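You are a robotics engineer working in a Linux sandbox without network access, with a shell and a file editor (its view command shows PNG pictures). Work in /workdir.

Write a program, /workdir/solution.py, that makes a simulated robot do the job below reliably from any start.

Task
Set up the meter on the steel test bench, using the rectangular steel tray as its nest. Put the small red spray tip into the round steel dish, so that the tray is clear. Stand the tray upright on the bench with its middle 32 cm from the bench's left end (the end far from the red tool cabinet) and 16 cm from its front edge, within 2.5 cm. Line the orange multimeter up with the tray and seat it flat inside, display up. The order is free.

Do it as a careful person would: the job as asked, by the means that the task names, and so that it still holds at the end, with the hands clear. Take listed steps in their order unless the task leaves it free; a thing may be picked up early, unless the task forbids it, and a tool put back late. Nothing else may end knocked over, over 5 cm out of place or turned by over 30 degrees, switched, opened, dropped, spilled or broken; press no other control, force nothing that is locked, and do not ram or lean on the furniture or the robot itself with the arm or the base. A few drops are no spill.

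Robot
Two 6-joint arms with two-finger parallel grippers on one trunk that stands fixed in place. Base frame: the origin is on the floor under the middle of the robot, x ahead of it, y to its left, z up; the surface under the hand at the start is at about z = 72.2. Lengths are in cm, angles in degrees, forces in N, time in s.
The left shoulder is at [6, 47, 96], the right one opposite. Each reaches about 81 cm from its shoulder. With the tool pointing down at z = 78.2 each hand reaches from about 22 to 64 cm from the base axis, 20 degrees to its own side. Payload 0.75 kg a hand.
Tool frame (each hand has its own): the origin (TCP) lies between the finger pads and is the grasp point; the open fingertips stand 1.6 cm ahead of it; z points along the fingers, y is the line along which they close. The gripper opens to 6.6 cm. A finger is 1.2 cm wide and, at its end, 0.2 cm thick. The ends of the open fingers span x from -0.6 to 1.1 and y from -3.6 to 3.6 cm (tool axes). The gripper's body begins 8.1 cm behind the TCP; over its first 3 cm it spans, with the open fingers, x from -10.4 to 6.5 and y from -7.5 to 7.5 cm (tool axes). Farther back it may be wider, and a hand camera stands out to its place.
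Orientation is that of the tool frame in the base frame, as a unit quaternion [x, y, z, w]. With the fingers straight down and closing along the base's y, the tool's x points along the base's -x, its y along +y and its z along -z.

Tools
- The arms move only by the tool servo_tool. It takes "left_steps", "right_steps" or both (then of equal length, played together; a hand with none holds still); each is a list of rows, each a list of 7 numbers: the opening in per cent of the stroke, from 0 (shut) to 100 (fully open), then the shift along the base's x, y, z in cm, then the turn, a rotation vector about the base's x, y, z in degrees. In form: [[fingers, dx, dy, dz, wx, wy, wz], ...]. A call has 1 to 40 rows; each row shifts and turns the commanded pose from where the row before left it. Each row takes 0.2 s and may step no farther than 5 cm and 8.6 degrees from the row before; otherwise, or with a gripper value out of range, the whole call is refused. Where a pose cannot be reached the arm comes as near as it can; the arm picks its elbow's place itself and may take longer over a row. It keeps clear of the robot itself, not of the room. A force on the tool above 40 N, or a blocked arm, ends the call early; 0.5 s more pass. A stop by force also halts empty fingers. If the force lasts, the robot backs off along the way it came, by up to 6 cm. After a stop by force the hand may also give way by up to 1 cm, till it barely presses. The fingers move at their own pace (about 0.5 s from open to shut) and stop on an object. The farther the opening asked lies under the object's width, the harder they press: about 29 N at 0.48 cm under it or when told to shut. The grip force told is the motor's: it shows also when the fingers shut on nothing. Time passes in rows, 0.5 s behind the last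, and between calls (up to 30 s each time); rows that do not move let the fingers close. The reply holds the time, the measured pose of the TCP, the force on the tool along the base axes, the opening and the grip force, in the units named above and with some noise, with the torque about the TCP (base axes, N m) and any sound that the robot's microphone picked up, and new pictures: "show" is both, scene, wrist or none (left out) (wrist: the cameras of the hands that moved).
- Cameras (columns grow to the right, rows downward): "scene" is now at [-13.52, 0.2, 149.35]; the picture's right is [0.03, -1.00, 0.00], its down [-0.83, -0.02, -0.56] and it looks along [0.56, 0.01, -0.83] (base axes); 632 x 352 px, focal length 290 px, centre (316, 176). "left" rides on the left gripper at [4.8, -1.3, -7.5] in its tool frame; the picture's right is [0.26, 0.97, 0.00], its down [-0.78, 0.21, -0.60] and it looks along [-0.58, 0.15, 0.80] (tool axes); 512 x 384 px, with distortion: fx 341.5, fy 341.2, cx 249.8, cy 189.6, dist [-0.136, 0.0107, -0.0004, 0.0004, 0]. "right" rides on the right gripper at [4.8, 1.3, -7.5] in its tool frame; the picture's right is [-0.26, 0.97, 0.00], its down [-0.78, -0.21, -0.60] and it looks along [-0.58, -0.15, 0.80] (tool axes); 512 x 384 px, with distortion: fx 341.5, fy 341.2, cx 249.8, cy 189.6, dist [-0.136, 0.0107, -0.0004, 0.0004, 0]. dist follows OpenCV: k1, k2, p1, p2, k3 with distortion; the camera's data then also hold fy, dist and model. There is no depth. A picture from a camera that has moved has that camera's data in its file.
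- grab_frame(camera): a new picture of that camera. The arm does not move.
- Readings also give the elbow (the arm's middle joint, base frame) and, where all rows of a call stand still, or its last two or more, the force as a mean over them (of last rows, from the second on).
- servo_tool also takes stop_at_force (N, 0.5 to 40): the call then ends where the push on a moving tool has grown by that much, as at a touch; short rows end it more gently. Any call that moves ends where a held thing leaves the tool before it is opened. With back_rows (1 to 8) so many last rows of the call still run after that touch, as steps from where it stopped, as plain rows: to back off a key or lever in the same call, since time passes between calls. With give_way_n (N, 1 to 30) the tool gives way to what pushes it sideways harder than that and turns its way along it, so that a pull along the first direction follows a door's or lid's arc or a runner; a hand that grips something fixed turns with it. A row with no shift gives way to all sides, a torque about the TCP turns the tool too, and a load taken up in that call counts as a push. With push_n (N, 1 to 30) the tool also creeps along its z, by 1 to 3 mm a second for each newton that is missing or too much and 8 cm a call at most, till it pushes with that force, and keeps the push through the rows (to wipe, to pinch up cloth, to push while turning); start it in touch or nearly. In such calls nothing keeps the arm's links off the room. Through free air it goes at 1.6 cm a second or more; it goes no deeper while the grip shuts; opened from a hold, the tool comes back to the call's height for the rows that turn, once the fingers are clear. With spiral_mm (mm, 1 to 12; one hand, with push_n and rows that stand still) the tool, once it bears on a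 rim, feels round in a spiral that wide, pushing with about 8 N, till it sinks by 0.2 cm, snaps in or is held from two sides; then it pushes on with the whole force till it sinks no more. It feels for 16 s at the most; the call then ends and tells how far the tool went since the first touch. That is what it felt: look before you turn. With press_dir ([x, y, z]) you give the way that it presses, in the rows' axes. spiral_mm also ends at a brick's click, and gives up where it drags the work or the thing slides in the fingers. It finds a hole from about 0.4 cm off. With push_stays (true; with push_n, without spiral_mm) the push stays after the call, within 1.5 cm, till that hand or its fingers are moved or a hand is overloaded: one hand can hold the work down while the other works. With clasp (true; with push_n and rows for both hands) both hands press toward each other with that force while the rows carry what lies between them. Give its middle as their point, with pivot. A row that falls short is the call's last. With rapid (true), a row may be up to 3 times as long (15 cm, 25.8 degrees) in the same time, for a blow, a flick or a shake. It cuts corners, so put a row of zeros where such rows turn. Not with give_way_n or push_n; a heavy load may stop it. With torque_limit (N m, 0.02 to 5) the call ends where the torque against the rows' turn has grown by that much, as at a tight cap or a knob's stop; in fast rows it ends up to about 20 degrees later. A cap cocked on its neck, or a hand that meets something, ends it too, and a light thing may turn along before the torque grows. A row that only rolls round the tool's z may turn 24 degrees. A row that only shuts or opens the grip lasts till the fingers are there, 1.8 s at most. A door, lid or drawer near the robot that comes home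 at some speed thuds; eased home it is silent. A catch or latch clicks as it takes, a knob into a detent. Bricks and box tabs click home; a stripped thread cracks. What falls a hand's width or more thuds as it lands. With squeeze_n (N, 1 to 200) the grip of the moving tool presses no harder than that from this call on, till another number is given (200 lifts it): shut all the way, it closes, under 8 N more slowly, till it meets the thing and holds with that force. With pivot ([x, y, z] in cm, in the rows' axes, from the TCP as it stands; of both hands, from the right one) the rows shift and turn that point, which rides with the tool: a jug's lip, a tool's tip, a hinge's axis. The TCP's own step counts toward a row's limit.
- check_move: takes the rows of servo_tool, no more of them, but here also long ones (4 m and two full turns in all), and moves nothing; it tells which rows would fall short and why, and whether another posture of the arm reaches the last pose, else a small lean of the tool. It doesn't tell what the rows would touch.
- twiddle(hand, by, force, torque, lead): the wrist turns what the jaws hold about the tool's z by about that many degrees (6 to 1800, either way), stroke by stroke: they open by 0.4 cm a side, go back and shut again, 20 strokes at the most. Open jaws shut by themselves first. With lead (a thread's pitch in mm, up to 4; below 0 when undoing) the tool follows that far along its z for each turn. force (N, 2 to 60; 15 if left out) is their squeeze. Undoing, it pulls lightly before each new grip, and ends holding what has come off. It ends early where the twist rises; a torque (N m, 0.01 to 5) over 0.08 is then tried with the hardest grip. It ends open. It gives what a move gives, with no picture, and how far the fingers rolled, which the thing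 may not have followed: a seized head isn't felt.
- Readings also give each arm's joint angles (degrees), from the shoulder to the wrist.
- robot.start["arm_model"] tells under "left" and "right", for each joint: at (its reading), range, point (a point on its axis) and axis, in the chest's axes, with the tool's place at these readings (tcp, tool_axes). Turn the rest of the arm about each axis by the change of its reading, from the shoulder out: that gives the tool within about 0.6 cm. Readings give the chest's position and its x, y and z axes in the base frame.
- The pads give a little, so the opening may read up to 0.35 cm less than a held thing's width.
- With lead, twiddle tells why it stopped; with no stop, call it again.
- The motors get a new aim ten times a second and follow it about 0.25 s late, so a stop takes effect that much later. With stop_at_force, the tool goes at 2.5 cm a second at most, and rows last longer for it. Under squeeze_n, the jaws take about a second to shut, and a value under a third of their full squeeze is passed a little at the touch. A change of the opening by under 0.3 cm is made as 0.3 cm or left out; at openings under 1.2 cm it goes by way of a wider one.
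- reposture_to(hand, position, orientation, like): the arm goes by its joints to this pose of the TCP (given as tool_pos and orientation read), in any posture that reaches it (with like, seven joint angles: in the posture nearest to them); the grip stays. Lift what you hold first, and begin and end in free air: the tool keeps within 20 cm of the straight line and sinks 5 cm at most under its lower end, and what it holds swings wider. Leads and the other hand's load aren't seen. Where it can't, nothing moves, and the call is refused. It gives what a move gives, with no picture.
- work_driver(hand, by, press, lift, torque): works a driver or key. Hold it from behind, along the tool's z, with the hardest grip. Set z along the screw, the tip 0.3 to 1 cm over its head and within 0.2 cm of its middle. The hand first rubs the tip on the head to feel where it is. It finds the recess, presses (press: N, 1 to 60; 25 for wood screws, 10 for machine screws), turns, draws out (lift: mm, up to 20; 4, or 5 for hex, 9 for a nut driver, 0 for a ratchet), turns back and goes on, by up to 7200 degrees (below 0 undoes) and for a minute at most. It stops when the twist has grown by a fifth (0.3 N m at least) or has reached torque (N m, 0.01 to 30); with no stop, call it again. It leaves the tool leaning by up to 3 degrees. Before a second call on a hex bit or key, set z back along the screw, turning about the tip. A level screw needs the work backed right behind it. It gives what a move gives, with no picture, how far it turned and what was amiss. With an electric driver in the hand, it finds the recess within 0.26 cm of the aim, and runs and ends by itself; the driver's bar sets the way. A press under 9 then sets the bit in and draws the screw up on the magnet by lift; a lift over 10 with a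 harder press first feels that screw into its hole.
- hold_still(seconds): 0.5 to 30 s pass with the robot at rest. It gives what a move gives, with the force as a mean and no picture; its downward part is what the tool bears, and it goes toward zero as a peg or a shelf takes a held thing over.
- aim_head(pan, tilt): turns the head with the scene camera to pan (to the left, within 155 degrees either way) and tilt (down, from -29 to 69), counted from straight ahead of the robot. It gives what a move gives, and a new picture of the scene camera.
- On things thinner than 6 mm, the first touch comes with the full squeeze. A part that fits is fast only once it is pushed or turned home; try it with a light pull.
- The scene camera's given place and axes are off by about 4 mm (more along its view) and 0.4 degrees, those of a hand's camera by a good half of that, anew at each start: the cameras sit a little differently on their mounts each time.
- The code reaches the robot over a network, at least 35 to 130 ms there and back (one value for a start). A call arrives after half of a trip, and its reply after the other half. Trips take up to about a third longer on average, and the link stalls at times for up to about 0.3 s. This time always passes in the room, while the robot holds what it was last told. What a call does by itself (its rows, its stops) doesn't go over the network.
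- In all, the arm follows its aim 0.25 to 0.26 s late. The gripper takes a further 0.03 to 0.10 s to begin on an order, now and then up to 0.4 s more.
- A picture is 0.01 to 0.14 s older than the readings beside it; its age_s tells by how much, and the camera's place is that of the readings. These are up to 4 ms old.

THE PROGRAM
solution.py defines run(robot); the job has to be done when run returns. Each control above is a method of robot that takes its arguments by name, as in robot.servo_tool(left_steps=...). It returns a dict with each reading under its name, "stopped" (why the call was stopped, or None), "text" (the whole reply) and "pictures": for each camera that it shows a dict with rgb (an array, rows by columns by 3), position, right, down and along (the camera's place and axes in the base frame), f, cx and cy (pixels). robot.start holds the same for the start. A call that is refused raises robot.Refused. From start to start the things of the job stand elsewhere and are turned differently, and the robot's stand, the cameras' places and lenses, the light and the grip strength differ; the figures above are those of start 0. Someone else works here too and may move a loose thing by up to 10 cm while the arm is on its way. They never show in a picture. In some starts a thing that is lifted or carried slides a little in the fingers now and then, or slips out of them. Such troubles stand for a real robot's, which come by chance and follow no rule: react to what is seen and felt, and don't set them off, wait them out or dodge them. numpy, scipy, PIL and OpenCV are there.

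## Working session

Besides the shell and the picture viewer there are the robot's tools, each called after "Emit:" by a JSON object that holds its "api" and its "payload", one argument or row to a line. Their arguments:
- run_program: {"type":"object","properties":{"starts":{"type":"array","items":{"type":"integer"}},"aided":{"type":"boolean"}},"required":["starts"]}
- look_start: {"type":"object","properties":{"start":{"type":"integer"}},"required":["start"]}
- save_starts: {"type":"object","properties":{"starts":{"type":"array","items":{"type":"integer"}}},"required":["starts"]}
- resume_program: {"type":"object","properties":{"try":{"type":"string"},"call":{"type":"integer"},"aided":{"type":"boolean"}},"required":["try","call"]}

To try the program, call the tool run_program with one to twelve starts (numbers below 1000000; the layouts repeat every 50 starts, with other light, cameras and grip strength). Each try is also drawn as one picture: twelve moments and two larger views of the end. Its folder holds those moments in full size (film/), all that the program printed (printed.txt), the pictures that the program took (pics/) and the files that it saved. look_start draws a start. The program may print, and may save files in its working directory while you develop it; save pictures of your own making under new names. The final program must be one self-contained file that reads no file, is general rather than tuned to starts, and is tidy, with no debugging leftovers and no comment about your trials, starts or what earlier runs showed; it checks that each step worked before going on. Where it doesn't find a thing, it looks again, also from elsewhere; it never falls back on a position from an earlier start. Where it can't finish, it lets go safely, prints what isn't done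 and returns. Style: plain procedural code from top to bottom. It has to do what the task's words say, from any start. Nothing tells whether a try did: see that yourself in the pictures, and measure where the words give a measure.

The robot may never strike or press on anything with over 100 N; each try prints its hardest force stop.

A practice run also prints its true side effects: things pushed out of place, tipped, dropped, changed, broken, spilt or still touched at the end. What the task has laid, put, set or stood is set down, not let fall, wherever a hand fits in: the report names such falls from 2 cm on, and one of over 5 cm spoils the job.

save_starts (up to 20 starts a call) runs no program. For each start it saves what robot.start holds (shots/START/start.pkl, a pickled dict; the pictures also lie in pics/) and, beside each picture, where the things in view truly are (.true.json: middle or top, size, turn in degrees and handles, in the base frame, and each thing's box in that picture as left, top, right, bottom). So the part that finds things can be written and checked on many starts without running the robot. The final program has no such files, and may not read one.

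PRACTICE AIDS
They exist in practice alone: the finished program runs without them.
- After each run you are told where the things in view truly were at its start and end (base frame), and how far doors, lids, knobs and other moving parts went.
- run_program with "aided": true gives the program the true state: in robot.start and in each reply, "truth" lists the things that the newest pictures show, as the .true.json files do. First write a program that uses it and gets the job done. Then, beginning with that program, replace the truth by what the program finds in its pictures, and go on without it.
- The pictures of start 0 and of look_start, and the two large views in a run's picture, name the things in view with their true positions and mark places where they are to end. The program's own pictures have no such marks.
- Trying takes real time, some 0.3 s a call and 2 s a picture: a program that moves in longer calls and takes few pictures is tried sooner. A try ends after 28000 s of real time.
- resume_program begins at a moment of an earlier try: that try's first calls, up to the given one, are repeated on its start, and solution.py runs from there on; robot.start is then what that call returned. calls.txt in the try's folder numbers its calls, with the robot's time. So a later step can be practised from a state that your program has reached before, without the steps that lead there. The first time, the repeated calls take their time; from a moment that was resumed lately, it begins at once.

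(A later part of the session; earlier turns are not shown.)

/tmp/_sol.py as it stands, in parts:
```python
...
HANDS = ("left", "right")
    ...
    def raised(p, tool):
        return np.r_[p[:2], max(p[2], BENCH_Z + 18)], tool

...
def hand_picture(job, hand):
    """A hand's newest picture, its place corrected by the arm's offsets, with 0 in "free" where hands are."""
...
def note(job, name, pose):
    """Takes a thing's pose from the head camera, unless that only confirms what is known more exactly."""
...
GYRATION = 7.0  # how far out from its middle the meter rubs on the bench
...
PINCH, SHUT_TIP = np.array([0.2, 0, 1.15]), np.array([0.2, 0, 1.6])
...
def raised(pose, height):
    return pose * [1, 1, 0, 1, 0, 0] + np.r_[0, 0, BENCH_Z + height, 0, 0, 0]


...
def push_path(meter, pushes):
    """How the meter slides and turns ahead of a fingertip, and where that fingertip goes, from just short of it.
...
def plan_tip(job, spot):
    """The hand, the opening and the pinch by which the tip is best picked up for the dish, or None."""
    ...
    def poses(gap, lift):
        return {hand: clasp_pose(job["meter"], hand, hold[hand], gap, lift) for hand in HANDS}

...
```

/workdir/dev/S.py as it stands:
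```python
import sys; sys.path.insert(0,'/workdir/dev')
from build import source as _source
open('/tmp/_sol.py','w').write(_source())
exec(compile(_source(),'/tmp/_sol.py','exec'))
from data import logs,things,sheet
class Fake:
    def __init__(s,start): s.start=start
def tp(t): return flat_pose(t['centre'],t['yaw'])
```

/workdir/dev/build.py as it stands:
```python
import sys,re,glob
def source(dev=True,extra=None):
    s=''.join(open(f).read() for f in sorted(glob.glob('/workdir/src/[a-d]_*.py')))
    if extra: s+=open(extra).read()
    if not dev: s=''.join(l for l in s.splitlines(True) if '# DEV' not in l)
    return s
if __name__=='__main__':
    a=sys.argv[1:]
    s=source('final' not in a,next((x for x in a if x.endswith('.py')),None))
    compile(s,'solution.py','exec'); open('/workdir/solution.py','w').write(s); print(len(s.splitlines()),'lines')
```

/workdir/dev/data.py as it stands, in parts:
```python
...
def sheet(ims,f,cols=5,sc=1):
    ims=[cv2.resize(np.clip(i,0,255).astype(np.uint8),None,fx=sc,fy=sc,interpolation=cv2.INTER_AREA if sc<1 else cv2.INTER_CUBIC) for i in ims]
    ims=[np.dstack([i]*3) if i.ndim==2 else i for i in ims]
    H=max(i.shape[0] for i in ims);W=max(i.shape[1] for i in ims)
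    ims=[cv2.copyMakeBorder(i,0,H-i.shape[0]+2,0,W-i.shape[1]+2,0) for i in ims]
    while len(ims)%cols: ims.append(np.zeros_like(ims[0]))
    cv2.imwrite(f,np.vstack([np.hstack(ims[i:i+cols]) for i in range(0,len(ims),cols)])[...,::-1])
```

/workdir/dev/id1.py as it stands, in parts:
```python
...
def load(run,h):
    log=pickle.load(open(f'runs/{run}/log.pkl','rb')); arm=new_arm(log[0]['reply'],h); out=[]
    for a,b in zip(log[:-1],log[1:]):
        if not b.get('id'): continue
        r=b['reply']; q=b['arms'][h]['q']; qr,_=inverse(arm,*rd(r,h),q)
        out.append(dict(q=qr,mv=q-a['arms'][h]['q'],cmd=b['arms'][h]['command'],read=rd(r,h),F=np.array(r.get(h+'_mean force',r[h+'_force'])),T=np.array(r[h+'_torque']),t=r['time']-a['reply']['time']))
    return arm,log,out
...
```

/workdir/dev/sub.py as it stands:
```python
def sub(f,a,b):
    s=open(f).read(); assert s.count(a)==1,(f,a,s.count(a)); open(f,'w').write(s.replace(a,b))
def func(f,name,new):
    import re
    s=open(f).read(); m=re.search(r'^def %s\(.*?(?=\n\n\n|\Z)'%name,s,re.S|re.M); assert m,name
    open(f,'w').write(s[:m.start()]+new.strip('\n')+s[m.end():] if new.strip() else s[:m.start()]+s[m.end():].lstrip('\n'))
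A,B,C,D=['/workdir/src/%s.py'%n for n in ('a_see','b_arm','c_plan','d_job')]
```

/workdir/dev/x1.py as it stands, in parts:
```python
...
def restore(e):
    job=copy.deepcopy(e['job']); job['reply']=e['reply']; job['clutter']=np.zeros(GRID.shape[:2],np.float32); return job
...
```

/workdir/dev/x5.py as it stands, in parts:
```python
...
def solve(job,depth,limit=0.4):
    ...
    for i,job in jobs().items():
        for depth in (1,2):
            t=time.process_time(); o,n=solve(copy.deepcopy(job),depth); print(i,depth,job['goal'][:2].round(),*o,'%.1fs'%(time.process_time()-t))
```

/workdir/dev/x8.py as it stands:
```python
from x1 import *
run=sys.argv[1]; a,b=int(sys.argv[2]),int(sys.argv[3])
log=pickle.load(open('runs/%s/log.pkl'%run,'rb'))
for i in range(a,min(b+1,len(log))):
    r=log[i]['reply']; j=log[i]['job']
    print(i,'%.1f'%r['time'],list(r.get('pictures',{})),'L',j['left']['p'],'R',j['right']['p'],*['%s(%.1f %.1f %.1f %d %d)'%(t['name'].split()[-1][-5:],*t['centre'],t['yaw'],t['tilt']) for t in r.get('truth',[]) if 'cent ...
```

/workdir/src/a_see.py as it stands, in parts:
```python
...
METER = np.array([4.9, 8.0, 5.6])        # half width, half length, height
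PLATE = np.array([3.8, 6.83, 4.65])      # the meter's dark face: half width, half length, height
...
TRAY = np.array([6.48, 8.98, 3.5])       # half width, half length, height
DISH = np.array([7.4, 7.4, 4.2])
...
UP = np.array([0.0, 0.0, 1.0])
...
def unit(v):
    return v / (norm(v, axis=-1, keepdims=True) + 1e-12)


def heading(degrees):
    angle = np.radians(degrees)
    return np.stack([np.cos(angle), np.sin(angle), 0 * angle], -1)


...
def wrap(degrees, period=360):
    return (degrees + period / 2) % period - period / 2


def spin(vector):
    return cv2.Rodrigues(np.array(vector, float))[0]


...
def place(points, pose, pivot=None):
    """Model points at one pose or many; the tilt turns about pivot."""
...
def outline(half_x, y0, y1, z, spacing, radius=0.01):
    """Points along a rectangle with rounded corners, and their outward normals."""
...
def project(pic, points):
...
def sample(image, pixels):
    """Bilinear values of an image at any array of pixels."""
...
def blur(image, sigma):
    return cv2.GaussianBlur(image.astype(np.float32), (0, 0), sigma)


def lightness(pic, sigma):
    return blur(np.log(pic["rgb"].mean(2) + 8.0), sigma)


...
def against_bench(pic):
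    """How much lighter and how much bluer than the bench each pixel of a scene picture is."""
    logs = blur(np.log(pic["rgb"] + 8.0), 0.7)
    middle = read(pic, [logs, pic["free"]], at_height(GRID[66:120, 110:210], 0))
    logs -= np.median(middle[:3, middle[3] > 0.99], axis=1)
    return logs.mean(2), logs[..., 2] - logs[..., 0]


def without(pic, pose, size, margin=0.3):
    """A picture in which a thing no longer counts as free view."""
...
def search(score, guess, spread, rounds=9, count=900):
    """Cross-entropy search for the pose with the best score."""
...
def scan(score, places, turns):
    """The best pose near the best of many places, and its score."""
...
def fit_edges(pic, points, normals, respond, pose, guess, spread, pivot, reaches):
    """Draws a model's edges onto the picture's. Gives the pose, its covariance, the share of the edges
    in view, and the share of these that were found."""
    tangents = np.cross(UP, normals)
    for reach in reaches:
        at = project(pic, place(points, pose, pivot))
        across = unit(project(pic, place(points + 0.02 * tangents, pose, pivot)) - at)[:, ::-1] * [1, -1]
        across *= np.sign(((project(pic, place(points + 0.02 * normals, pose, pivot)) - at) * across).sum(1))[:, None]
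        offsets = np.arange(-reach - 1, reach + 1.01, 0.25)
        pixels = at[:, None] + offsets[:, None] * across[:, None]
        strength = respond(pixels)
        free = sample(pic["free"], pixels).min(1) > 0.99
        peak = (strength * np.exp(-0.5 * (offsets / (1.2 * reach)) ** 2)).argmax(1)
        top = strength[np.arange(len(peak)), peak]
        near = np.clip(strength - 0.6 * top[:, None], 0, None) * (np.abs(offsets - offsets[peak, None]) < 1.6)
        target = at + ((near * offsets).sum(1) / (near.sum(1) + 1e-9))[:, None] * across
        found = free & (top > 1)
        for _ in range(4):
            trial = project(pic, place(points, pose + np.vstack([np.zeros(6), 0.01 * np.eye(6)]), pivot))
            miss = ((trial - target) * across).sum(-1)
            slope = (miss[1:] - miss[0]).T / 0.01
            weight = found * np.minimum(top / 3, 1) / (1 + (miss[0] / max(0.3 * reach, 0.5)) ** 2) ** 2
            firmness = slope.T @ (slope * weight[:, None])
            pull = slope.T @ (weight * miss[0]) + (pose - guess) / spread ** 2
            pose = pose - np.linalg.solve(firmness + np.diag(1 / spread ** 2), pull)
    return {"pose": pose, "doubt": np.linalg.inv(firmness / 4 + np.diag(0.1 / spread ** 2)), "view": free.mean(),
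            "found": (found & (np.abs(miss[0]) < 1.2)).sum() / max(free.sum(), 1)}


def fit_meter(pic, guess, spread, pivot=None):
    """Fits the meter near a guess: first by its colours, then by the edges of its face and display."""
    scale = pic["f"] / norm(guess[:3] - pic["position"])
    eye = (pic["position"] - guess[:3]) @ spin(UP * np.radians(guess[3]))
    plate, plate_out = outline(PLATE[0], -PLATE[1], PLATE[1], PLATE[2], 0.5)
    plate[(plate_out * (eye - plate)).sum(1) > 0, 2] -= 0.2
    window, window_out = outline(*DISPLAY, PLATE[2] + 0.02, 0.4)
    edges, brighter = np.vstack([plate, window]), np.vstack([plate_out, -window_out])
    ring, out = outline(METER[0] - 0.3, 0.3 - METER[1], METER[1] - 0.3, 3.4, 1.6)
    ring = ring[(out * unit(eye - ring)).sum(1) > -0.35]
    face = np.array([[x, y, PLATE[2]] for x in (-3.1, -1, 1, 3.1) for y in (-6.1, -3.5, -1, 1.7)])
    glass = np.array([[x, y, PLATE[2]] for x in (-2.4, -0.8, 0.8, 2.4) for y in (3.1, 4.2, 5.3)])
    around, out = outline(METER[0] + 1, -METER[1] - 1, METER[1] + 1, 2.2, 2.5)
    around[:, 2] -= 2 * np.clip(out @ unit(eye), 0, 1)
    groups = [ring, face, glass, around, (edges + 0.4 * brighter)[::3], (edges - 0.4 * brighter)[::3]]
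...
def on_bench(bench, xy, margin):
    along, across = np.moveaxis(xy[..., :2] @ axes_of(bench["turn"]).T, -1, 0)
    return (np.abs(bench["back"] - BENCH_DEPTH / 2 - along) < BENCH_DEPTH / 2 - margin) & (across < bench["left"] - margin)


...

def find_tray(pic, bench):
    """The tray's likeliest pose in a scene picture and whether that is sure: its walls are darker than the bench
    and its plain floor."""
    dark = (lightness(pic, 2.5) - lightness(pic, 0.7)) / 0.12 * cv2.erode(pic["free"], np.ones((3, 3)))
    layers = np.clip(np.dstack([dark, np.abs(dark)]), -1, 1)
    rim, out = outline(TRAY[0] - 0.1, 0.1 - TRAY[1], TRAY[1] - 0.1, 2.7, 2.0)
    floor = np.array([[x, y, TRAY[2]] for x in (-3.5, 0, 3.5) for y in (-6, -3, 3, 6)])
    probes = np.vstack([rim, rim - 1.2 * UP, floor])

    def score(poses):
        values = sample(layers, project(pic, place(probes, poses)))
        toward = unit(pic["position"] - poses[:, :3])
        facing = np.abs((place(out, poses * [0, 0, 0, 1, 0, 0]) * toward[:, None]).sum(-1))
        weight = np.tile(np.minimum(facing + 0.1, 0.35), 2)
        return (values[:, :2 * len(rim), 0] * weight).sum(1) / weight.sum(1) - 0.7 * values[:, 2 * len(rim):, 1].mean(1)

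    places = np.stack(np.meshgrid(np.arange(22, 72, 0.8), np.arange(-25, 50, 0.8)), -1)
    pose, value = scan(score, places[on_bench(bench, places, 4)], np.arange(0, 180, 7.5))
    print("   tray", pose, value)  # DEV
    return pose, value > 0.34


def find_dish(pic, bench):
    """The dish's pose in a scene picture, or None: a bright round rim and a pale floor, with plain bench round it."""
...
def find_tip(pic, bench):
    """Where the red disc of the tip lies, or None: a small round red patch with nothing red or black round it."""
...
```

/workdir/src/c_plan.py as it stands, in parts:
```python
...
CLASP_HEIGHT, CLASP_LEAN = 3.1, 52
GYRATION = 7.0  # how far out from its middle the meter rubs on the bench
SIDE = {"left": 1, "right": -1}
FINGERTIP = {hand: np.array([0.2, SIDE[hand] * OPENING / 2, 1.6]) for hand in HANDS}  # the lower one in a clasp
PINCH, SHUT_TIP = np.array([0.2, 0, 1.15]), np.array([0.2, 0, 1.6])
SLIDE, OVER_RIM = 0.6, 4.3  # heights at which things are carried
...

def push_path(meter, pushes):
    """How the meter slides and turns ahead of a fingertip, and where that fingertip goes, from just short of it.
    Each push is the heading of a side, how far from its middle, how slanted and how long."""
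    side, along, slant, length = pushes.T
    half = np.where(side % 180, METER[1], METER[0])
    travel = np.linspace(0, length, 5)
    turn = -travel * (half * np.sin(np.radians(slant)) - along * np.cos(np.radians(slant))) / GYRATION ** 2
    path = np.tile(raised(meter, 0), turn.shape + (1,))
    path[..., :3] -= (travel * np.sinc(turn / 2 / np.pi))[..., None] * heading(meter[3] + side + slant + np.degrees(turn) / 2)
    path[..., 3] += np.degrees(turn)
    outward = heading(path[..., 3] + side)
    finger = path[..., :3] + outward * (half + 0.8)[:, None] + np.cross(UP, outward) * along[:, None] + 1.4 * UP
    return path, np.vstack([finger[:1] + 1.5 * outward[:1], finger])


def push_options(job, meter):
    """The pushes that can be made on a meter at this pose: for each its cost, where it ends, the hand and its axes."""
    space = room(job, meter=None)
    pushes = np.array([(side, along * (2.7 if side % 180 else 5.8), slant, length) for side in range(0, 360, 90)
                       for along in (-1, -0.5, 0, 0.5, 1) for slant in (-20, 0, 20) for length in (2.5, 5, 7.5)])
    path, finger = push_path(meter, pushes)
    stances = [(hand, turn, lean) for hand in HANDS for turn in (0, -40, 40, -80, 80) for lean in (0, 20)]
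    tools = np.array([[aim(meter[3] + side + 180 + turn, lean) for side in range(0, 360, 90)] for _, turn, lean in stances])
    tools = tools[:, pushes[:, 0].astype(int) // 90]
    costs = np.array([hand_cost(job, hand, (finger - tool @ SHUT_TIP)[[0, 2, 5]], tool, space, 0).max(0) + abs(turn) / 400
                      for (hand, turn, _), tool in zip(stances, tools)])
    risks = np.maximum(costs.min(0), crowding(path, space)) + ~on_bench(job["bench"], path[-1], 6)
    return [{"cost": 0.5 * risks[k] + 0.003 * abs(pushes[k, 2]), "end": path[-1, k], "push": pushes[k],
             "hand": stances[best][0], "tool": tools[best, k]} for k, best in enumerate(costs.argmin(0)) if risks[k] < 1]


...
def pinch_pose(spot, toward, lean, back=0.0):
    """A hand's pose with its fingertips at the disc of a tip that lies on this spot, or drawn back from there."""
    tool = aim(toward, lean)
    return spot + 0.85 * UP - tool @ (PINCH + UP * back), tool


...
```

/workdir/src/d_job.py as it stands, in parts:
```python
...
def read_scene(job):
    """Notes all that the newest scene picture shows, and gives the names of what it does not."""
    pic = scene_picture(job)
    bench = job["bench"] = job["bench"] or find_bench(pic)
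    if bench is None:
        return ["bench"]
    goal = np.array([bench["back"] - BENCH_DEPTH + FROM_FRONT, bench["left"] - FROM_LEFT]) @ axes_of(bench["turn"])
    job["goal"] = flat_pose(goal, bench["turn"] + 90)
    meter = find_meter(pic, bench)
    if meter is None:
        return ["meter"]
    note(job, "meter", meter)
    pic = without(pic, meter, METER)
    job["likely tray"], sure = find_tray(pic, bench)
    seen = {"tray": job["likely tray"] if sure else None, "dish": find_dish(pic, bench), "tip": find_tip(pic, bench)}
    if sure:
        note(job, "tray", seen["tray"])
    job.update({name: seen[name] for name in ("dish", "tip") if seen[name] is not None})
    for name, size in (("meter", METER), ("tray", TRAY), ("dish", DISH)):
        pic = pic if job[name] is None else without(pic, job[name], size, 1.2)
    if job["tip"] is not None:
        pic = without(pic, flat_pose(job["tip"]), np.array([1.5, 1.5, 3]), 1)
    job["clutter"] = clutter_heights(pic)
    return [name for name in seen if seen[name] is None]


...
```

```bash
cd /workdir; python3 - <<'EOF'
import sys; sys.path.insert(0,'dev')
from sub import *
func(A,'find_tray','''
def find_tray(pic, bench):
    """The tray's likeliest pose in a scene picture and whether that is sure: dark walls round a plain, pale floor."""
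    free = cv2.erode(pic["free"], np.ones((3, 3)))
    dark = np.clip((lightness(pic, 2.5) - lightness(pic, 0.7)) / 0.12, -1, 1)
    pale = np.clip(against_bench(pic)[0] / 0.15, -1, 1)
    layers = np.dstack([dark * free, 0.25 + 0.75 * free, (0.2 * pale - 0.7 * np.abs(dark)) * free])
    rim, out = outline(TRAY[0] - 0.1, 0.1 - TRAY[1], TRAY[1] - 0.1, 2.7, 2.0)
    floor = np.array([[x, y, 2.0] for x in (-3.5, 0, 3.5) for y in (-6, -3, 3, 6)])
    probes = np.vstack([rim, rim - 1.2 * UP, floor])

    def score(poses):
        walls, inside = np.split(sample(layers, project(pic, place(probes, poses))), [2 * len(rim)], 1)
        toward = unit(pic["position"] - poses[:, :3])
        facing = np.abs((place(out, poses * [0, 0, 0, 1, 0, 0]) * toward[:, None]).sum(-1))
        weight = np.tile(np.minimum(facing + 0.1, 0.35), 2)
        return (walls[..., 0] * weight).sum(1) / (walls[..., 1] * weight).sum(1) + inside[..., 2].mean(1)

    places = np.stack(np.meshgrid(np.arange(22, 72, 0.8), np.arange(-25, 50, 0.8)), -1)
    pose, value = scan(score, places[on_bench(bench, places, 4)], np.arange(0, 180, 7.5))
    print("   tray", pose, value)  # DEV
    return pose, value > 0.55
''')
sub(D,'''    job["likely tray"], sure = find_tray(pic, bench)
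    seen = {"tray": job["likely tray"] if sure else None, "dish": find_dish(pic, bench), "tip": find_tip(pic, bench)}
    if sure:
        note(job, "tray", seen["tray"])
    job.update({name: seen[name] for name in ("dish", "tip") if seen[name] is not None})
''','''    seen = {"dish": find_dish(pic, bench), "tip": find_tip(pic, bench)}
    job.update({name: pose for name, pose in seen.items() if pose is not None})
    job["likely tray"], sure = find_tray(pic if seen["dish"] is None else without(pic, seen["dish"], DISH), bench)
    seen["tray"] = job["likely tray"] if sure else None
    if sure:
        note(job, "tray", seen["tray"])
''')
sub(A,'''    return {"pose": pose, "doubt"''','''    fit_edges.each = (free, found & (np.abs(miss[0]) < 1.2), place(points, pose, pivot), place(normals, pose * [0, 0, 0, 1, 0, 0]))  # DEV
    return {"pose": pose, "doubt"''')
EOF
cat > dev/y4.py <<'EOF'
from x1 import *
import glob
rows=[]
for d in sorted(glob.glob('runs/020_*')):
    log=pickle.load(open(d+'/log.pkl','rb')); n=0
    for i,e in enumerate(log[:75]):
        if e['job']['meter'] is None: continue
        job=restore(e)
        for hand in HANDS:
            if hand not in e['reply'].get('pictures',{}): continue
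            pic=hand_picture(job,hand)
            if norm(pic['position']-job['meter'][:3])>28: continue
            fit=fit_meter(pic,job['meter'],np.array([1,1,1,4,6,8.]))
            if fit['view']<0.4 or fit['found']<0.55: continue
            free,ok,pts,nor=fit_edges.each; npl=len(outline(PLATE[0], -PLATE[1], PLATE[1], PLATE[2], 0.5)[0])
            e_=pic['position']-pts; a=(nor*e_).sum(1); ang=np.degrees(np.arctan2(e_[:,2],-a))
            k=np.arange(len(free))
            rows.append(np.c_[ang,ok,k<npl][free])
r=np.vstack(rows)
for pl in (1,0):
  for lo in range(20,160,8):
    m=(r[:,0]>=lo)&(r[:,0]<lo+8)&(r[:,2]==pl)
    if m.sum(): print(pl,lo,m.sum(),'%.2f'%r[m,1].mean(),end=' | ')
  print()
EOF
python3 dev/y4.py
```

```text
1 20 88 0.88 | 1 28 1002 0.90 | 1 36 852 0.65 | 1 44 328 0.64 | 1 52 49 1.00 | 1 68 12 1.00 | 1 76 15 1.00 | 1 92 15 1.00 | 1 116 841 1.00 | 1 124 707 1.00 | 1 132 47 1.00 | 1 140 5 1.00 | 
0 28 15 0.60 | 0 36 16 0.00 | 0 44 274 0.28 | 0 52 472 0.51 | 0 60 315 1.00 | 0 76 30 1.00 | 0 92 102 1.00 | 0 100 327 1.00 | 0 108 15 1.00 | 0 124 311 0.71 | 0 132 420 0.58 | 0 140 225 0.22 | 0 148 50 0.34 | 
```

```bash
cd /workdir; cat > dev/y5.py <<'EOF'
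from x1 import *
ims=[]
for run,i,hand in (('020_start26',49,'left'),('020_start26',49,'right'),('020_start22',55,'left')):
    log=pickle.load(open('runs/%s/log.pkl'%run,'rb')); job=restore(log[i]); pic=hand_picture(job,hand)
    fit=fit_meter(pic,job['meter'],np.array([1,1,1,4,6,8.])); free,ok,pts,nor=fit_edges.each; print(fit['pose'],fit['found'])
    im=cv2.resize(pic['rgb'],None,fx=3,fy=3,interpolation=cv2.INTER_CUBIC); im=np.clip(im*1.5,0,255).astype(np.uint8)
    P=project(pic,pts)*3+1
    for p,o,f in zip(P,ok,free):
        if f: cv2.circle(im,(int(p[0]),int(p[1])),2,(0,255,0) if o else (255,0,0),-1)
    x=int(P[free].mean(0)[0]); ims.append(im[100:850,x-260:x+260])
sheet(ims,'viz/m.png',3,1)
EOF
python3 dev/y5.py
```

```text
[ 30.88 -15.78  72.4  -93.3    0.1   -0.03] 0.693069306930693
[ 31.13 -15.76  72.3  -93.31  -0.45  -0.05] 0.6568627450980392
[ 34.54  -6.92  72.6  -92.02   0.    -0.73] 0.6836734693877551
```

View /workdir/viz/m.png

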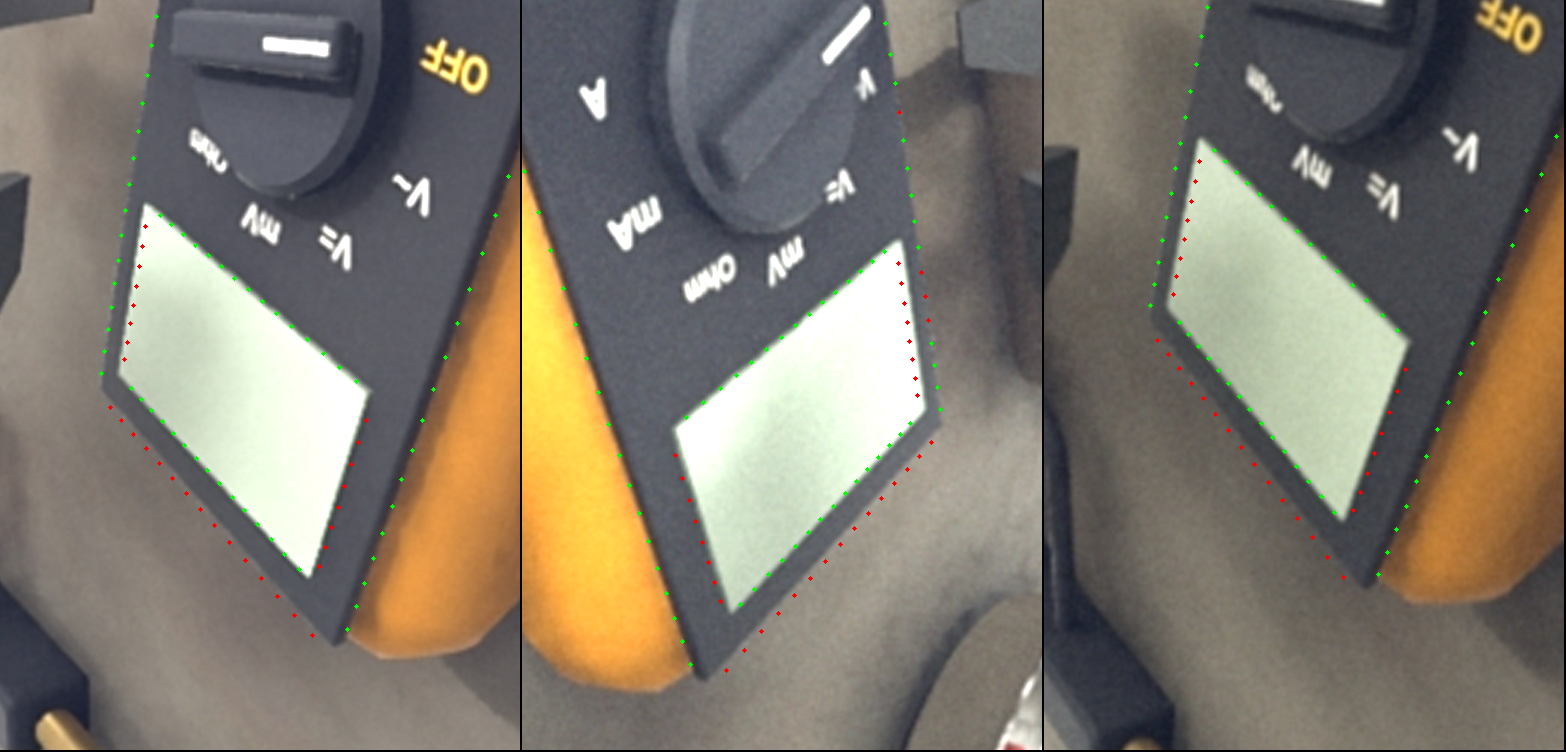

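```bash
cd /workdir; sed -i 's/place(normals, pose \* \[0, 0, 0, 1, 0, 0\]))  # DEV/miss[0], found)  # DEV/' src/a_see.py; cat > dev/y6.py <<'EOF'
from x1 import *
import glob
from scipy.optimize import minimize
S_=[]
for d in sorted(glob.glob('runs/020_*')):
    log=pickle.load(open(d+'/log.pkl','rb')); n=0
    for i,e in enumerate(log[:72]):
        if e['job']['meter'] is None: continue
        job=restore(e)
        for hand in HANDS:
            if hand not in e['reply'].get('pictures',{}): continue
            pic=hand_picture(job,hand)
            if norm(pic['position']-job['meter'][:3])>28: continue
            fit=fit_meter(pic,job['meter'],np.array([1,1,1,4,6,8.]))
            if fit['view']<0.5 or fit['found']<0.6: continue
            S_.append((pic,fit['pose'],blur(pic["rgb"][..., 0], 0.6), blur(pic["rgb"][..., 1], 0.6)))
print(len(S_)); S_=S_[::2]
def cost(x,show=False):
    px,py,drop,dx,d0,d1,dz=x; tot=[];fo=[]
    for pic,guess,red,green in S_:
        eye = (pic["position"] - guess[:3]) @ spin(UP * np.radians(guess[3]))
        plate, plate_out = outline(px, -py, py, PLATE[2], 0.51)
        plate[(plate_out * (eye - plate)).sum(1) > 0, 2] -= drop
        window, window_out = outline(dx,d0,d1, PLATE[2] + dz, 0.41)
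        edges, brighter = np.vstack([plate, window]), np.vstack([plate_out, -window_out])
        respond=lambda pixels: np.gradient(np.vstack([sample(red, pixels[:len(plate)]), sample(green, pixels[len(plate):])]), axis=1)
        f=fit_edges(pic,edges,brighter,respond,guess,guess,np.array([1,1,1,4,6,8.]),None,[5,3.5])
        free,ok,_,m,found=fit_edges.each; tot.append(np.log(1+(m[found]/0.5)**2).mean()); fo.append(f['found'])
    if show: print(x,np.mean(tot),np.percentile(fo,[0,10,50]))
    return np.mean(tot)
x=np.array([3.8,6.83,0.2,3.05,2.5,5.97,0.02]); cost(x,1)
c=cost(x)
for step in (0.05,0.025,0.025):
    for k in (6,2,3,4,5,1,6):
        for s in (1,-1):
            while True:
                y=x.copy(); y[k]+=s*step; cy=cost(y)
                if cy<c: x,c=y,cy
                else: break
    cost(x,1)
EOF
time python3 dev/y6.py
```

```text
69
[3.8  6.83 0.2  3.05 2.5  5.97 0.02] 0.6352517011061564 [0.68 0.68 0.8 ]
[3.8  6.83 0.2  3.05 2.5  5.97 0.17] 0.13102595816887103 [0.64 0.94 1.  ]
[3.8  6.83 0.2  3.05 2.48 5.97 0.17] 0.1294847379114992 [0.63 0.94 1.  ]
[3.8  6.83 0.2  3.05 2.48 5.97 0.17] 0.1294847379114992 [0.63 0.94 1.  ]
real	0m20.720s
user	0m20.824s
sys	0m1.249s
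```

```bash
cd /workdir; sed -i 's/PLATE\[2\] + 0.02, 0.4)/PLATE[2] + 0.17, 0.4)/' src/a_see.py dev/x1.py; sed -i '/fit_edges.each/d' src/a_see.py; python3 dev/x8.py 020_start2 33 45 | sed -E 's/R \[[^]]*\]//; s/meter\([^)]*\)//'; python3 dev/x8.py 020_start22 28 41 | sed -E 's/R \[[^]]*\]//; s/meter\([^)]*\)//'; grep -A14 -m1 plan_tip runs/020_start22/dev.txt | cut -c1-150;  grep -A14 -m1 plan_tip runs/020_start2/dev.txt | cut -c1-150
```

```text
33 92.7 ['scene'] L [ 29.85  43.93 105.08]  tip(32.2 10.5 74.0 -90 0) tray(32.2 10.7 73.9 -90 0) 
34 98.4 ['left'] L [24.18 18.29 90.82]  tip(32.2 10.5 74.0 -90 0) tray(32.2 10.7 73.9 -90 0)  dish(59.8 7.0 74.3 -90 0)
35 102.2 ['left'] L [33.47 15.29 79.06]  tip(32.2 10.5 74.0 -90 0) tray(32.2 10.7 73.9 -90 0)  dish(59.8 7.0 74.3 -90 0)
36 103.6 ['left'] L [33.18 12.75 76.6 ]  tip(32.2 10.5 74.0 -90 0) tray(32.2 10.7 73.9 -90 0)  dish(59.8 7.0 74.3 -90 0)
37 105.4 [] L [33.13 10.61 74.8 ]  tip(32.4 9.8 74.0 -90 0) tray(32.4 9.9 73.9 -90 0)  dish(59.8 7.0 74.3 -90 0)
38 107.0 [] L [32.97 10.4  74.79]  tip(32.2 9.6 74.1 -88 1) tray(33.4 9.6 73.9 -90 0)  dish(59.8 7.0 74.3 -90 0)
39 108.6 [] L [32.62 10.99 77.97]  tip(31.9 10.2 77.3 -88 2) tray(33.3 9.6 73.9 -90 0)  dish(59.8 7.0 74.3 -90 0)
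40 111.7 ['scene'] L [49.32  9.18 78.8 ]  tip(48.6 8.2 78.1 -25 1) tray(33.3 9.6 73.9 -90 0)  dish(59.8 7.0 74.3 -90 0)
41 113.0 ['scene'] L [49.79  9.12 79.23]  tip(49.0 8.1 78.5 -25 2) tray(33.3 9.6 73.9 -90 0)  dish(59.8 7.0 74.3 -90 0)
42 115.2 ['scene'] L [60.22  8.26 79.44]  tip(59.5 7.2 78.7 -25 1) tray(33.3 9.6 73.9 -90 0)  dish(59.8 7.0 74.3 -90 0)
43 117.4 [] L [60.44  8.24 75.97]  tip(59.7 7.3 75.2 -25 1) tray(33.3 9.6 73.9 -90 0)  dish(59.8 7.0 74.3 -90 0)
44 119.0 [] L [60.52  8.16 76.15]  tip(59.6 7.4 75.0 -25 0) tray(33.3 9.6 73.9 -90 0)  dish(59.8 7.0 74.3 -90 0)
45 120.4 ['left'] L [57.61 10.34 80.66]  tip(59.6 7.4 75.0 -25 0) tray(33.3 9.6 73.9 -90 0)  dish(59.8 7.0 74.3 -90 0)
28 75.8 ['scene'] L [ 30.11  43.89 104.87]  tip(35.8 14.2 74.0 -90 0) tray(35.8 14.1 73.9 -90 0) 
29 81.2 ['left'] L [26.06 19.93 90.91]  tip(35.8 14.2 74.0 -90 0) tray(35.8 14.1 73.9 -90 0)  dish(62.7 12.0 74.3 -90 0)
30 85.5 ['left'] L [32.12 13.07 80.37]  tip(35.8 14.2 74.0 -90 0) tray(35.8 14.1 73.9 -90 0)  dish(62.7 12.0 74.3 -90 0)
31 86.9 ['left'] L [33.95 13.58 77.4 ]  tip(35.8 14.2 74.0 -90 0) tray(35.8 14.1 73.9 -90 0)  dish(62.7 12.0 74.3 -90 0)
32 88.7 [] L [34.97 13.71 74.95]  tip(35.9 14.1 74.0 -90 0) tray(35.9 14.1 73.9 -90 0)  dish(62.7 12.0 74.3 -90 0)
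33 90.3 [] L [35.22 13.67 74.92]  tip(36.1 14.0 74.2 -90 1) tray(36.3 12.9 73.9 -91 0)  dish(62.7 12.0 74.3 -90 0)
34 91.9 [] L [35.   14.   78.28]  tip(35.9 14.2 77.5 -90 0) tray(36.3 12.9 73.9 -91 0)  dish(62.7 12.0 74.3 -90 0)
35 94.8 ['scene'] L [50.45 12.82 78.94]  tip(51.4 12.8 78.3 -148 9) tray(36.3 12.9 73.9 -91 0)  dish(62.7 12.0 74.3 -90 0)
36 96.4 ['scene'] L [49.08 13.66 79.11]  tip(50.0 13.6 78.4 -133 1) tray(36.3 12.9 73.9 -91 0)  dish(62.7 12.0 74.3 -90 0)
37 98.6 ['scene'] L [59.75 13.33 79.37]  tip(60.7 13.3 78.7 -133 1) tray(36.3 12.9 73.9 -91 0)  dish(62.7 12.0 74.3 -90 0)
38 100.5 [] L [59.9  13.22 75.99]  tip(60.8 13.3 75.3 -133 1) tray(36.3 12.9 73.9 -91 0)  dish(62.7 12.0 74.3 -90 0)
39 102.1 [] L [59.99 13.32 76.03]  tip(60.9 13.2 75.0 -133 0) tray(36.3 12.9 73.9 -91 0)  dish(62.7 12.0 74.3 -90 0)
40 103.7 ['left'] L [57.67 14.83 81.38]  tip(60.9 13.2 75.0 -133 0) tray(36.3 12.9 73.9 -91 0)  dish(62.7 12.0 74.3 -90 0)
41 107.8 [] L [ 29.84  43.83 104.7 ]  tip(60.9 13.2 75.0 -133 0) tray(36.3 12.9 73.9 -91 0) 
   plan_tip (np.float64(0.937362309767985), 'left', 5.4, (array([34.85, 13.84, 72.6 ]), np.float64(11.025530423643971), 27)) (np.float64(0.51826864501
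   #29 l [ 0.02  0.19 -0.21] [-0. 61.  0.] F7
   observe left tray [ 0.19  0.58 -0.09  0.1  -0.49  0.18] view 0.76 found 1.00 chi 1.6 [0.12 0.2  0.29 0.31 0.8  0.58]
   tip [35. 14.] 5.3097024
   #30 l [-0.29  0.13 -0.46] [-40.  43. 101.] F6
   tip [35.5 13.5] 6.088112
   #31 l [-0.13 -0.12 -0.16] [-43.  39. 102.] F11
   tip [35.5 13.5] 6.26523
   #32 l [ 0.02 -0.1  -0.39] [-47.  36. 105.] F16
   tip width 2.64
   #34 l [-0.01 -0.39  0.48] [-41.  40.  98.] F9
   tip width 2.64
   #35 l [-0.17  0.15 -0.34] [ 34.  15. -47.] F14
   tip width 2.64
   dish [59.84 13.19] 0.37415308
   plan_tip (np.float64(1.0868614837123856), 'left', 5.4, (array([32.48, 11.39, 72.2 ]), np.float64(-98.37133452877063), 36)) (np.float64(0.6302154490
   #34 l [ 0.03  0.03 -0.12] [ 0. 63. -1.] F12
   observe left tray [ 0.72 -0.01 -0.04  2.1  -0.32  0.74] view 0.58 found 0.43 chi 2.9 [0.56 3.23 1.36 3.97 3.87 1.68]
   tip [32.5 11.5] 4.9846005
   #35 l [-0.19  0.05 -0.11] [  66.   37. -125.] F6
   tip [32.5 10. ] 5.973075
   #36 l [-0.14  0.03 -0.08] [  70.   35. -126.] F13
   tip [32.5 10. ] 5.49637
   #37 l [-0.35  0.2  -0.7 ] [  76.   33. -130.] F20
   tip width 2.64
   #39 l [ 0.16 -0.18  0.73] [  66.   35. -119.] F17
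   tip width 2.64
   #40 l [-0.02 -0.01 -0.21] [-18.  15.  18.] F16
   tip width 2.64
   dish [ 28.68 -37.62] 0.41467565
```

```bash
cd /workdir; cat > dev/y7.py <<'EOF'
from x1 import *
import glob,re
D_=[]
for f in sorted(glob.glob('runs/%s_*/dev.txt'%sys.argv[1])):
    L=[l for l in open(f) if l.startswith(('==','   push '))]
    for a,b,c,d in zip(L,L[1:],L[2:],L[3:]):
        if b.startswith('   push') and 'True' in c:
            m=lambda l:np.array(eval(re.search(r'meter (\[[^]]*\])',l).group(1)))
            D_.append((m(a),np.array(re.search(r'\[([^]]*)\]',b).group(1).split(),float),m(d),f[5:-8]))
def sim(m,push,c,mu):
    path,fing=push_path(m,push[None]); fing=fing[1:,0,:2]
    pts=np.vstack([np.linspace(a,b,30)[:-1] for a,b in zip(fing,fing[1:])]); p=m[:2].copy(); th=m[3]
    for a,b in zip(pts,pts[1:]):
        v=b-a; n=-heading(th+push[0])[:2]; t=np.array([-n[1],n[0]]); r=a-p+0.5*n; rp=np.array([-r[1],r[0]])
        M=np.eye(2)+np.outer(rp,rp)/c**2; f=np.linalg.solve(M,v)
        if abs(f@t)>mu*(f@n):
            f=n+mu*np.sign(f@t)*t; f*=max(v@n,0)/((M@f)@n)
        p+=f; th+=np.degrees(rp@f/c**2)
    return np.array([*p,th])
for c in (7,7.5,8,8.5,9):
  for mu in (0.15,0.3,0.5,1):
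    E=np.array([wrap(sim(m,p,c,mu)-e[[0,1,3]]) for m,p,e,_ in D_]); print(c,mu,np.sqrt((E**2).mean(0)),end=' | ')
  print()
for m,p,e,n in D_: print(n,p,wrap(e-push_path(m,p[None])[0][-1,0])[[0,1,3]],wrap(e-m)[3])
EOF
python3 dev/y7.py 020; for s in 0 7 26 13; do grep -B1 -m1 "tip width" runs/020_start$s/dev.txt | head -1; done
```

```text
7 0.15 [1.41 2.46 8.43] | 7 0.3 [ 1.15  2.38 10.13] | 7 0.5 [ 0.98  2.33 11.57] | 7 1 [ 0.94  2.34 11.84] | 
7.5 0.15 [1.15 2.24 6.37] | 7.5 0.3 [0.87 2.14 7.92] | 7.5 0.5 [0.73 2.07 9.23] | 7.5 1 [0.71 2.07 9.37] | 
8 0.15 [0.94 2.04 5.16] | 8 0.3 [0.67 1.94 6.4 ] | 8 0.5 [0.58 1.84 7.49] | 8 1 [0.57 1.84 7.6 ] | 
8.5 0.15 [0.82 1.88 5.18] | 8.5 0.3 [0.6  1.76 5.93] | 8.5 0.5 [0.57 1.64 6.71] | 8.5 1 [0.58 1.63 6.8 ] | 
9 0.15 [0.79 1.73 6.2 ] | 9 0.3 [0.65 1.6  6.51] | 9 0.5 [0.69 1.48 6.97] | 9 1 [0.71 1.46 7.05] | 
020_start0 [90.  -2.7 20.   7.5] [ 1.55 -3.61 18.95] -27.30000000000001
020_start0 [270.   -2.7  20.    7.5] [-0.32  5.4  24.85] -21.400000000000006
020_start0 [180.   -5.8   0.    7.5] [ 2.1  -2.42  8.66] -42.19999999999999
020_start2 [180.    5.8   0.    7.5] [ 1.77  1.8  -4.76] 46.099999999999994
020_start2 [0.  0.  0.  7.5] [0.16 0.26 1.6 ] 1.5999999999999943
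020_start22 [  0.    5.8 -20.    5. ] [ 0.62  1.87 -4.86] 36.80000000000001
020_start22 [180.    0.  -20.    2.5] [ 0.6   0.29 -1.2 ] 3.6999999999999886
020_start26 [ 0.  -5.8 20.   7.5] [-0.51  1.   12.19] -50.30000000000001
020_start26 [180.   -5.8   0.    7.5] [ 1.23 -0.94  2.96] -47.89999999999998
020_start7 [180.    5.8 -20.    7.5] [  1.4    1.45 -10.09] 52.400000000000006
020_start7 [0.  2.9 0.  7.5] [-0.42 -0.17 -5.53] 19.899999999999977
   #44 l [ 0.07 -0.    0.12] [-2. 35.  4.] F16
   #32 l [-0.13  0.16 -0.05] [ 50.  29. -98.] F13
   #36 r [ 0.01 -0.03 -0.03] [ 18.  31. -31.] F21
   #16 l [ 0.   -0.1  -0.01] [ 50.  30. -95.] F15
```

```bash
cd /workdir; python3 - <<'EOF'
import sys; sys.path.insert(0,'dev')
from sub import *
sub(C,'GYRATION = 7.0 ','GYRATION = 8.2 ')
func(C,'push_path','''
def push_path(meter, pushes):
    """How the meter slides and turns ahead of a fingertip, and where that fingertip goes, from just short of it.
    Each push is the heading of a side, how far from its middle and how long."""
    side, along, length = pushes.T
    travel = np.linspace(0, length, 5)
    turn = travel * along / GYRATION ** 2
    path = np.tile(raised(meter, 0), turn.shape + (1,))
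    path[..., :3] -= (travel * np.sinc(turn / 2 / np.pi))[..., None] * heading(meter[3] + side + np.degrees(turn) / 2)
    path[..., 3] += np.degrees(turn)
    outward, half = heading(path[..., 3] + side), np.where(side % 180, METER[1], METER[0])
    finger = path[..., :3] + outward * (half + 1.1)[:, None] + np.cross(UP, outward) * along[:, None] + 1.4 * UP
    return path, np.vstack([finger[:1] + 1.5 * outward[:1], finger])
''')
sub(C,'''    pushes = np.array([(side, along * (2.7 if side % 180 else 5.8), slant, length) for side in range(0, 360, 90)
                       for along in (-1, -0.5, 0, 0.5, 1) for slant in (-20, 0, 20) for length in (2.5, 5, 7.5)])''',
'''    pushes = np.array([(side, along * (2.7 if side % 180 else 5.8), length) for side in range(0, 360, 90)
                       for along in np.linspace(-1, 1, 7) for length in (2.5, 5, 7.5, 10)])''')
sub(C,'"cost": 0.5 * risks[k] + 0.003 * abs(pushes[k, 2]), ','"cost": 0.5 * risks[k], ')
sub(C,'PINCH, SHUT_TIP = np.array([0.2, 0, 1.15]), np.array([0.2, 0, 1.6])','SHUT_TIP = np.array([0.2, 0, 1.6])')
sub(C,'''    return spot + 0.85 * UP - tool @ (PINCH + UP * back), tool''','''    return spot + 0.65 * UP - tool @ (SHUT_TIP + [0.8 * np.sin(np.radians(lean)), 0, back]), tool''')
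EOF
sed -i 's/for depth in (1,2)/for depth in (2,)/' dev/x5.py; time python3 dev/x5.py
```

```text
0 2 [32.  9.] (27 -7 5) l[90, 3, 5] c0.25(28 -12 16) r[90, 3, 10] c0.47(32 -20 39) r[180, 6, 10] c0.03(37 -12 88) seat 0.08 1.9s
1 2 [48.  6.] (39 -13 77) seat 0.24 0.0s
2 2 [33. 10.] (28 -9 38) r[180, 6, 10] c0.01(33 -0 87) seat 0.13 0.6s
3 2 [37. 10.] (38 -18 153) r[0, -6, 10] c0.05(32 -11 104) seat 0.14 0.6s
4 2 [38.  6.] (32 -19 150) r[0, -6, 5] c0.00(36 -23 125) r[180, -4, 10] c0.00(33 -13 92) seat 0.17 1.3s
5 2 [37.  4.] (31 -23 0) r[90, -3, 10] c0.17(33 -13 157) r[0, -6, 10] c0.00(39 -20 108) r[180, -6, 2] c0.00(39 -18 96) seat 0.37 2.0s
6 2 [33.  5.] (32 -21 144) r[180, -6, 8] c0.00(37 -27 107) r[0, -2, 10] c0.00(35 -17 90) seat 0.13 1.4s
7 2 [37. 16.] (30 -3 16) l[90, 3, 8] c0.21(33 -10 33) r[180, 6, 10] c0.07(38 -1 82) l[0, 4, 2] c0.00(38 -4 91) seat 0.13 2.1s
8 2 [37.  5.] (29 -13 91) r[0, 0, 2] c0.05(29 -15 91) seat 0.13 0.6s
9 2 [41.  6.] (33 -17 128) r[180, -6, 8] c0.00(36 -24 91) r[0, 0, 10] c0.00(36 -14 91) seat 0.12 1.3s
10 2 [33. 10.] (41 -8 89) r[270, 0, 2] c0.00(44 -8 89) seat 0.10 0.7s
11 2 [36.  5.] (29 -17 154) r[0, -6, 8] c0.29(35 -22 117) r[180, -4, 8] c0.00(33 -15 92) seat 0.13 1.3s
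13 2 [37. 11.] (31 -12 79) seat 0.08 0.0s
17 2 [33.  6.] (29 -13 4) r[90, 3, 8] c0.01(27 -6 21) l[270, 2, 8] c0.26(31 -13 33) r[0, 6, 10] c0.00(36 -5 82) l[180, 0, 10] c0.27(34 -14 82) seat 0.12 2.5s
19 2 [37.  5.] (33 -17 16) r[0, 6, 10] c0.02(40 -11 66) r[180, 6, 5] c0.25(39 -16 90) seat 0.20 1.4s
20 2 [38.  5.] (32 -10 91) r[180, 0, 5] c0.05(32 -15 91) seat 0.14 0.6s
22 2 [35. 14.] (31 -10 48) r[0, 6, 8] c0.00(34 -3 85) l[180, 2, 2] c0.00(34 -6 89) seat 0.10 1.2s
26 2 [36.  5.] (33 -18 3) r[180, -6, 10] c0.06(42 -21 134) r[0, -6, 8] c0.00(39 -15 97) seat 0.12 1.3s
real	0m21.501s
user	0m21.446s
sys	0m0.081s
```

```bash
cd /workdir; python3 dev/build.py; cat > dev/rep.sh <<'EOF'
#!/bin/bash
# compact report of the steps of runs
for d in "$@"; do echo "=== $d"; grep -E "^==|^   push|plan_t|carry_meter|Stop|Not done" runs/$d/dev.txt | sed -E 's/np.float64//g; s/, 72.2//g; s/, -?0.0, -?0.0//g; s/goal \[[^]]*\]//; s/^   plan_tip.*/   tip/; s/^   plan_tray/   tray/; s/(carry_meter [^{]*).*/\1/; s/(push [a-z]* \[[^]]*\]).*/\1/; s/ dish \[[^]]*\]//; s/ tip\([^)]*\)//' | awk '/^== t/{printf "\n%s", substr($0,6); next}{printf " %s",$0}' | tr -s ' ' | cut -c1-260; echo; done
EOF
chmod +x dev/rep.sh
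```

```text
1333 lines
```

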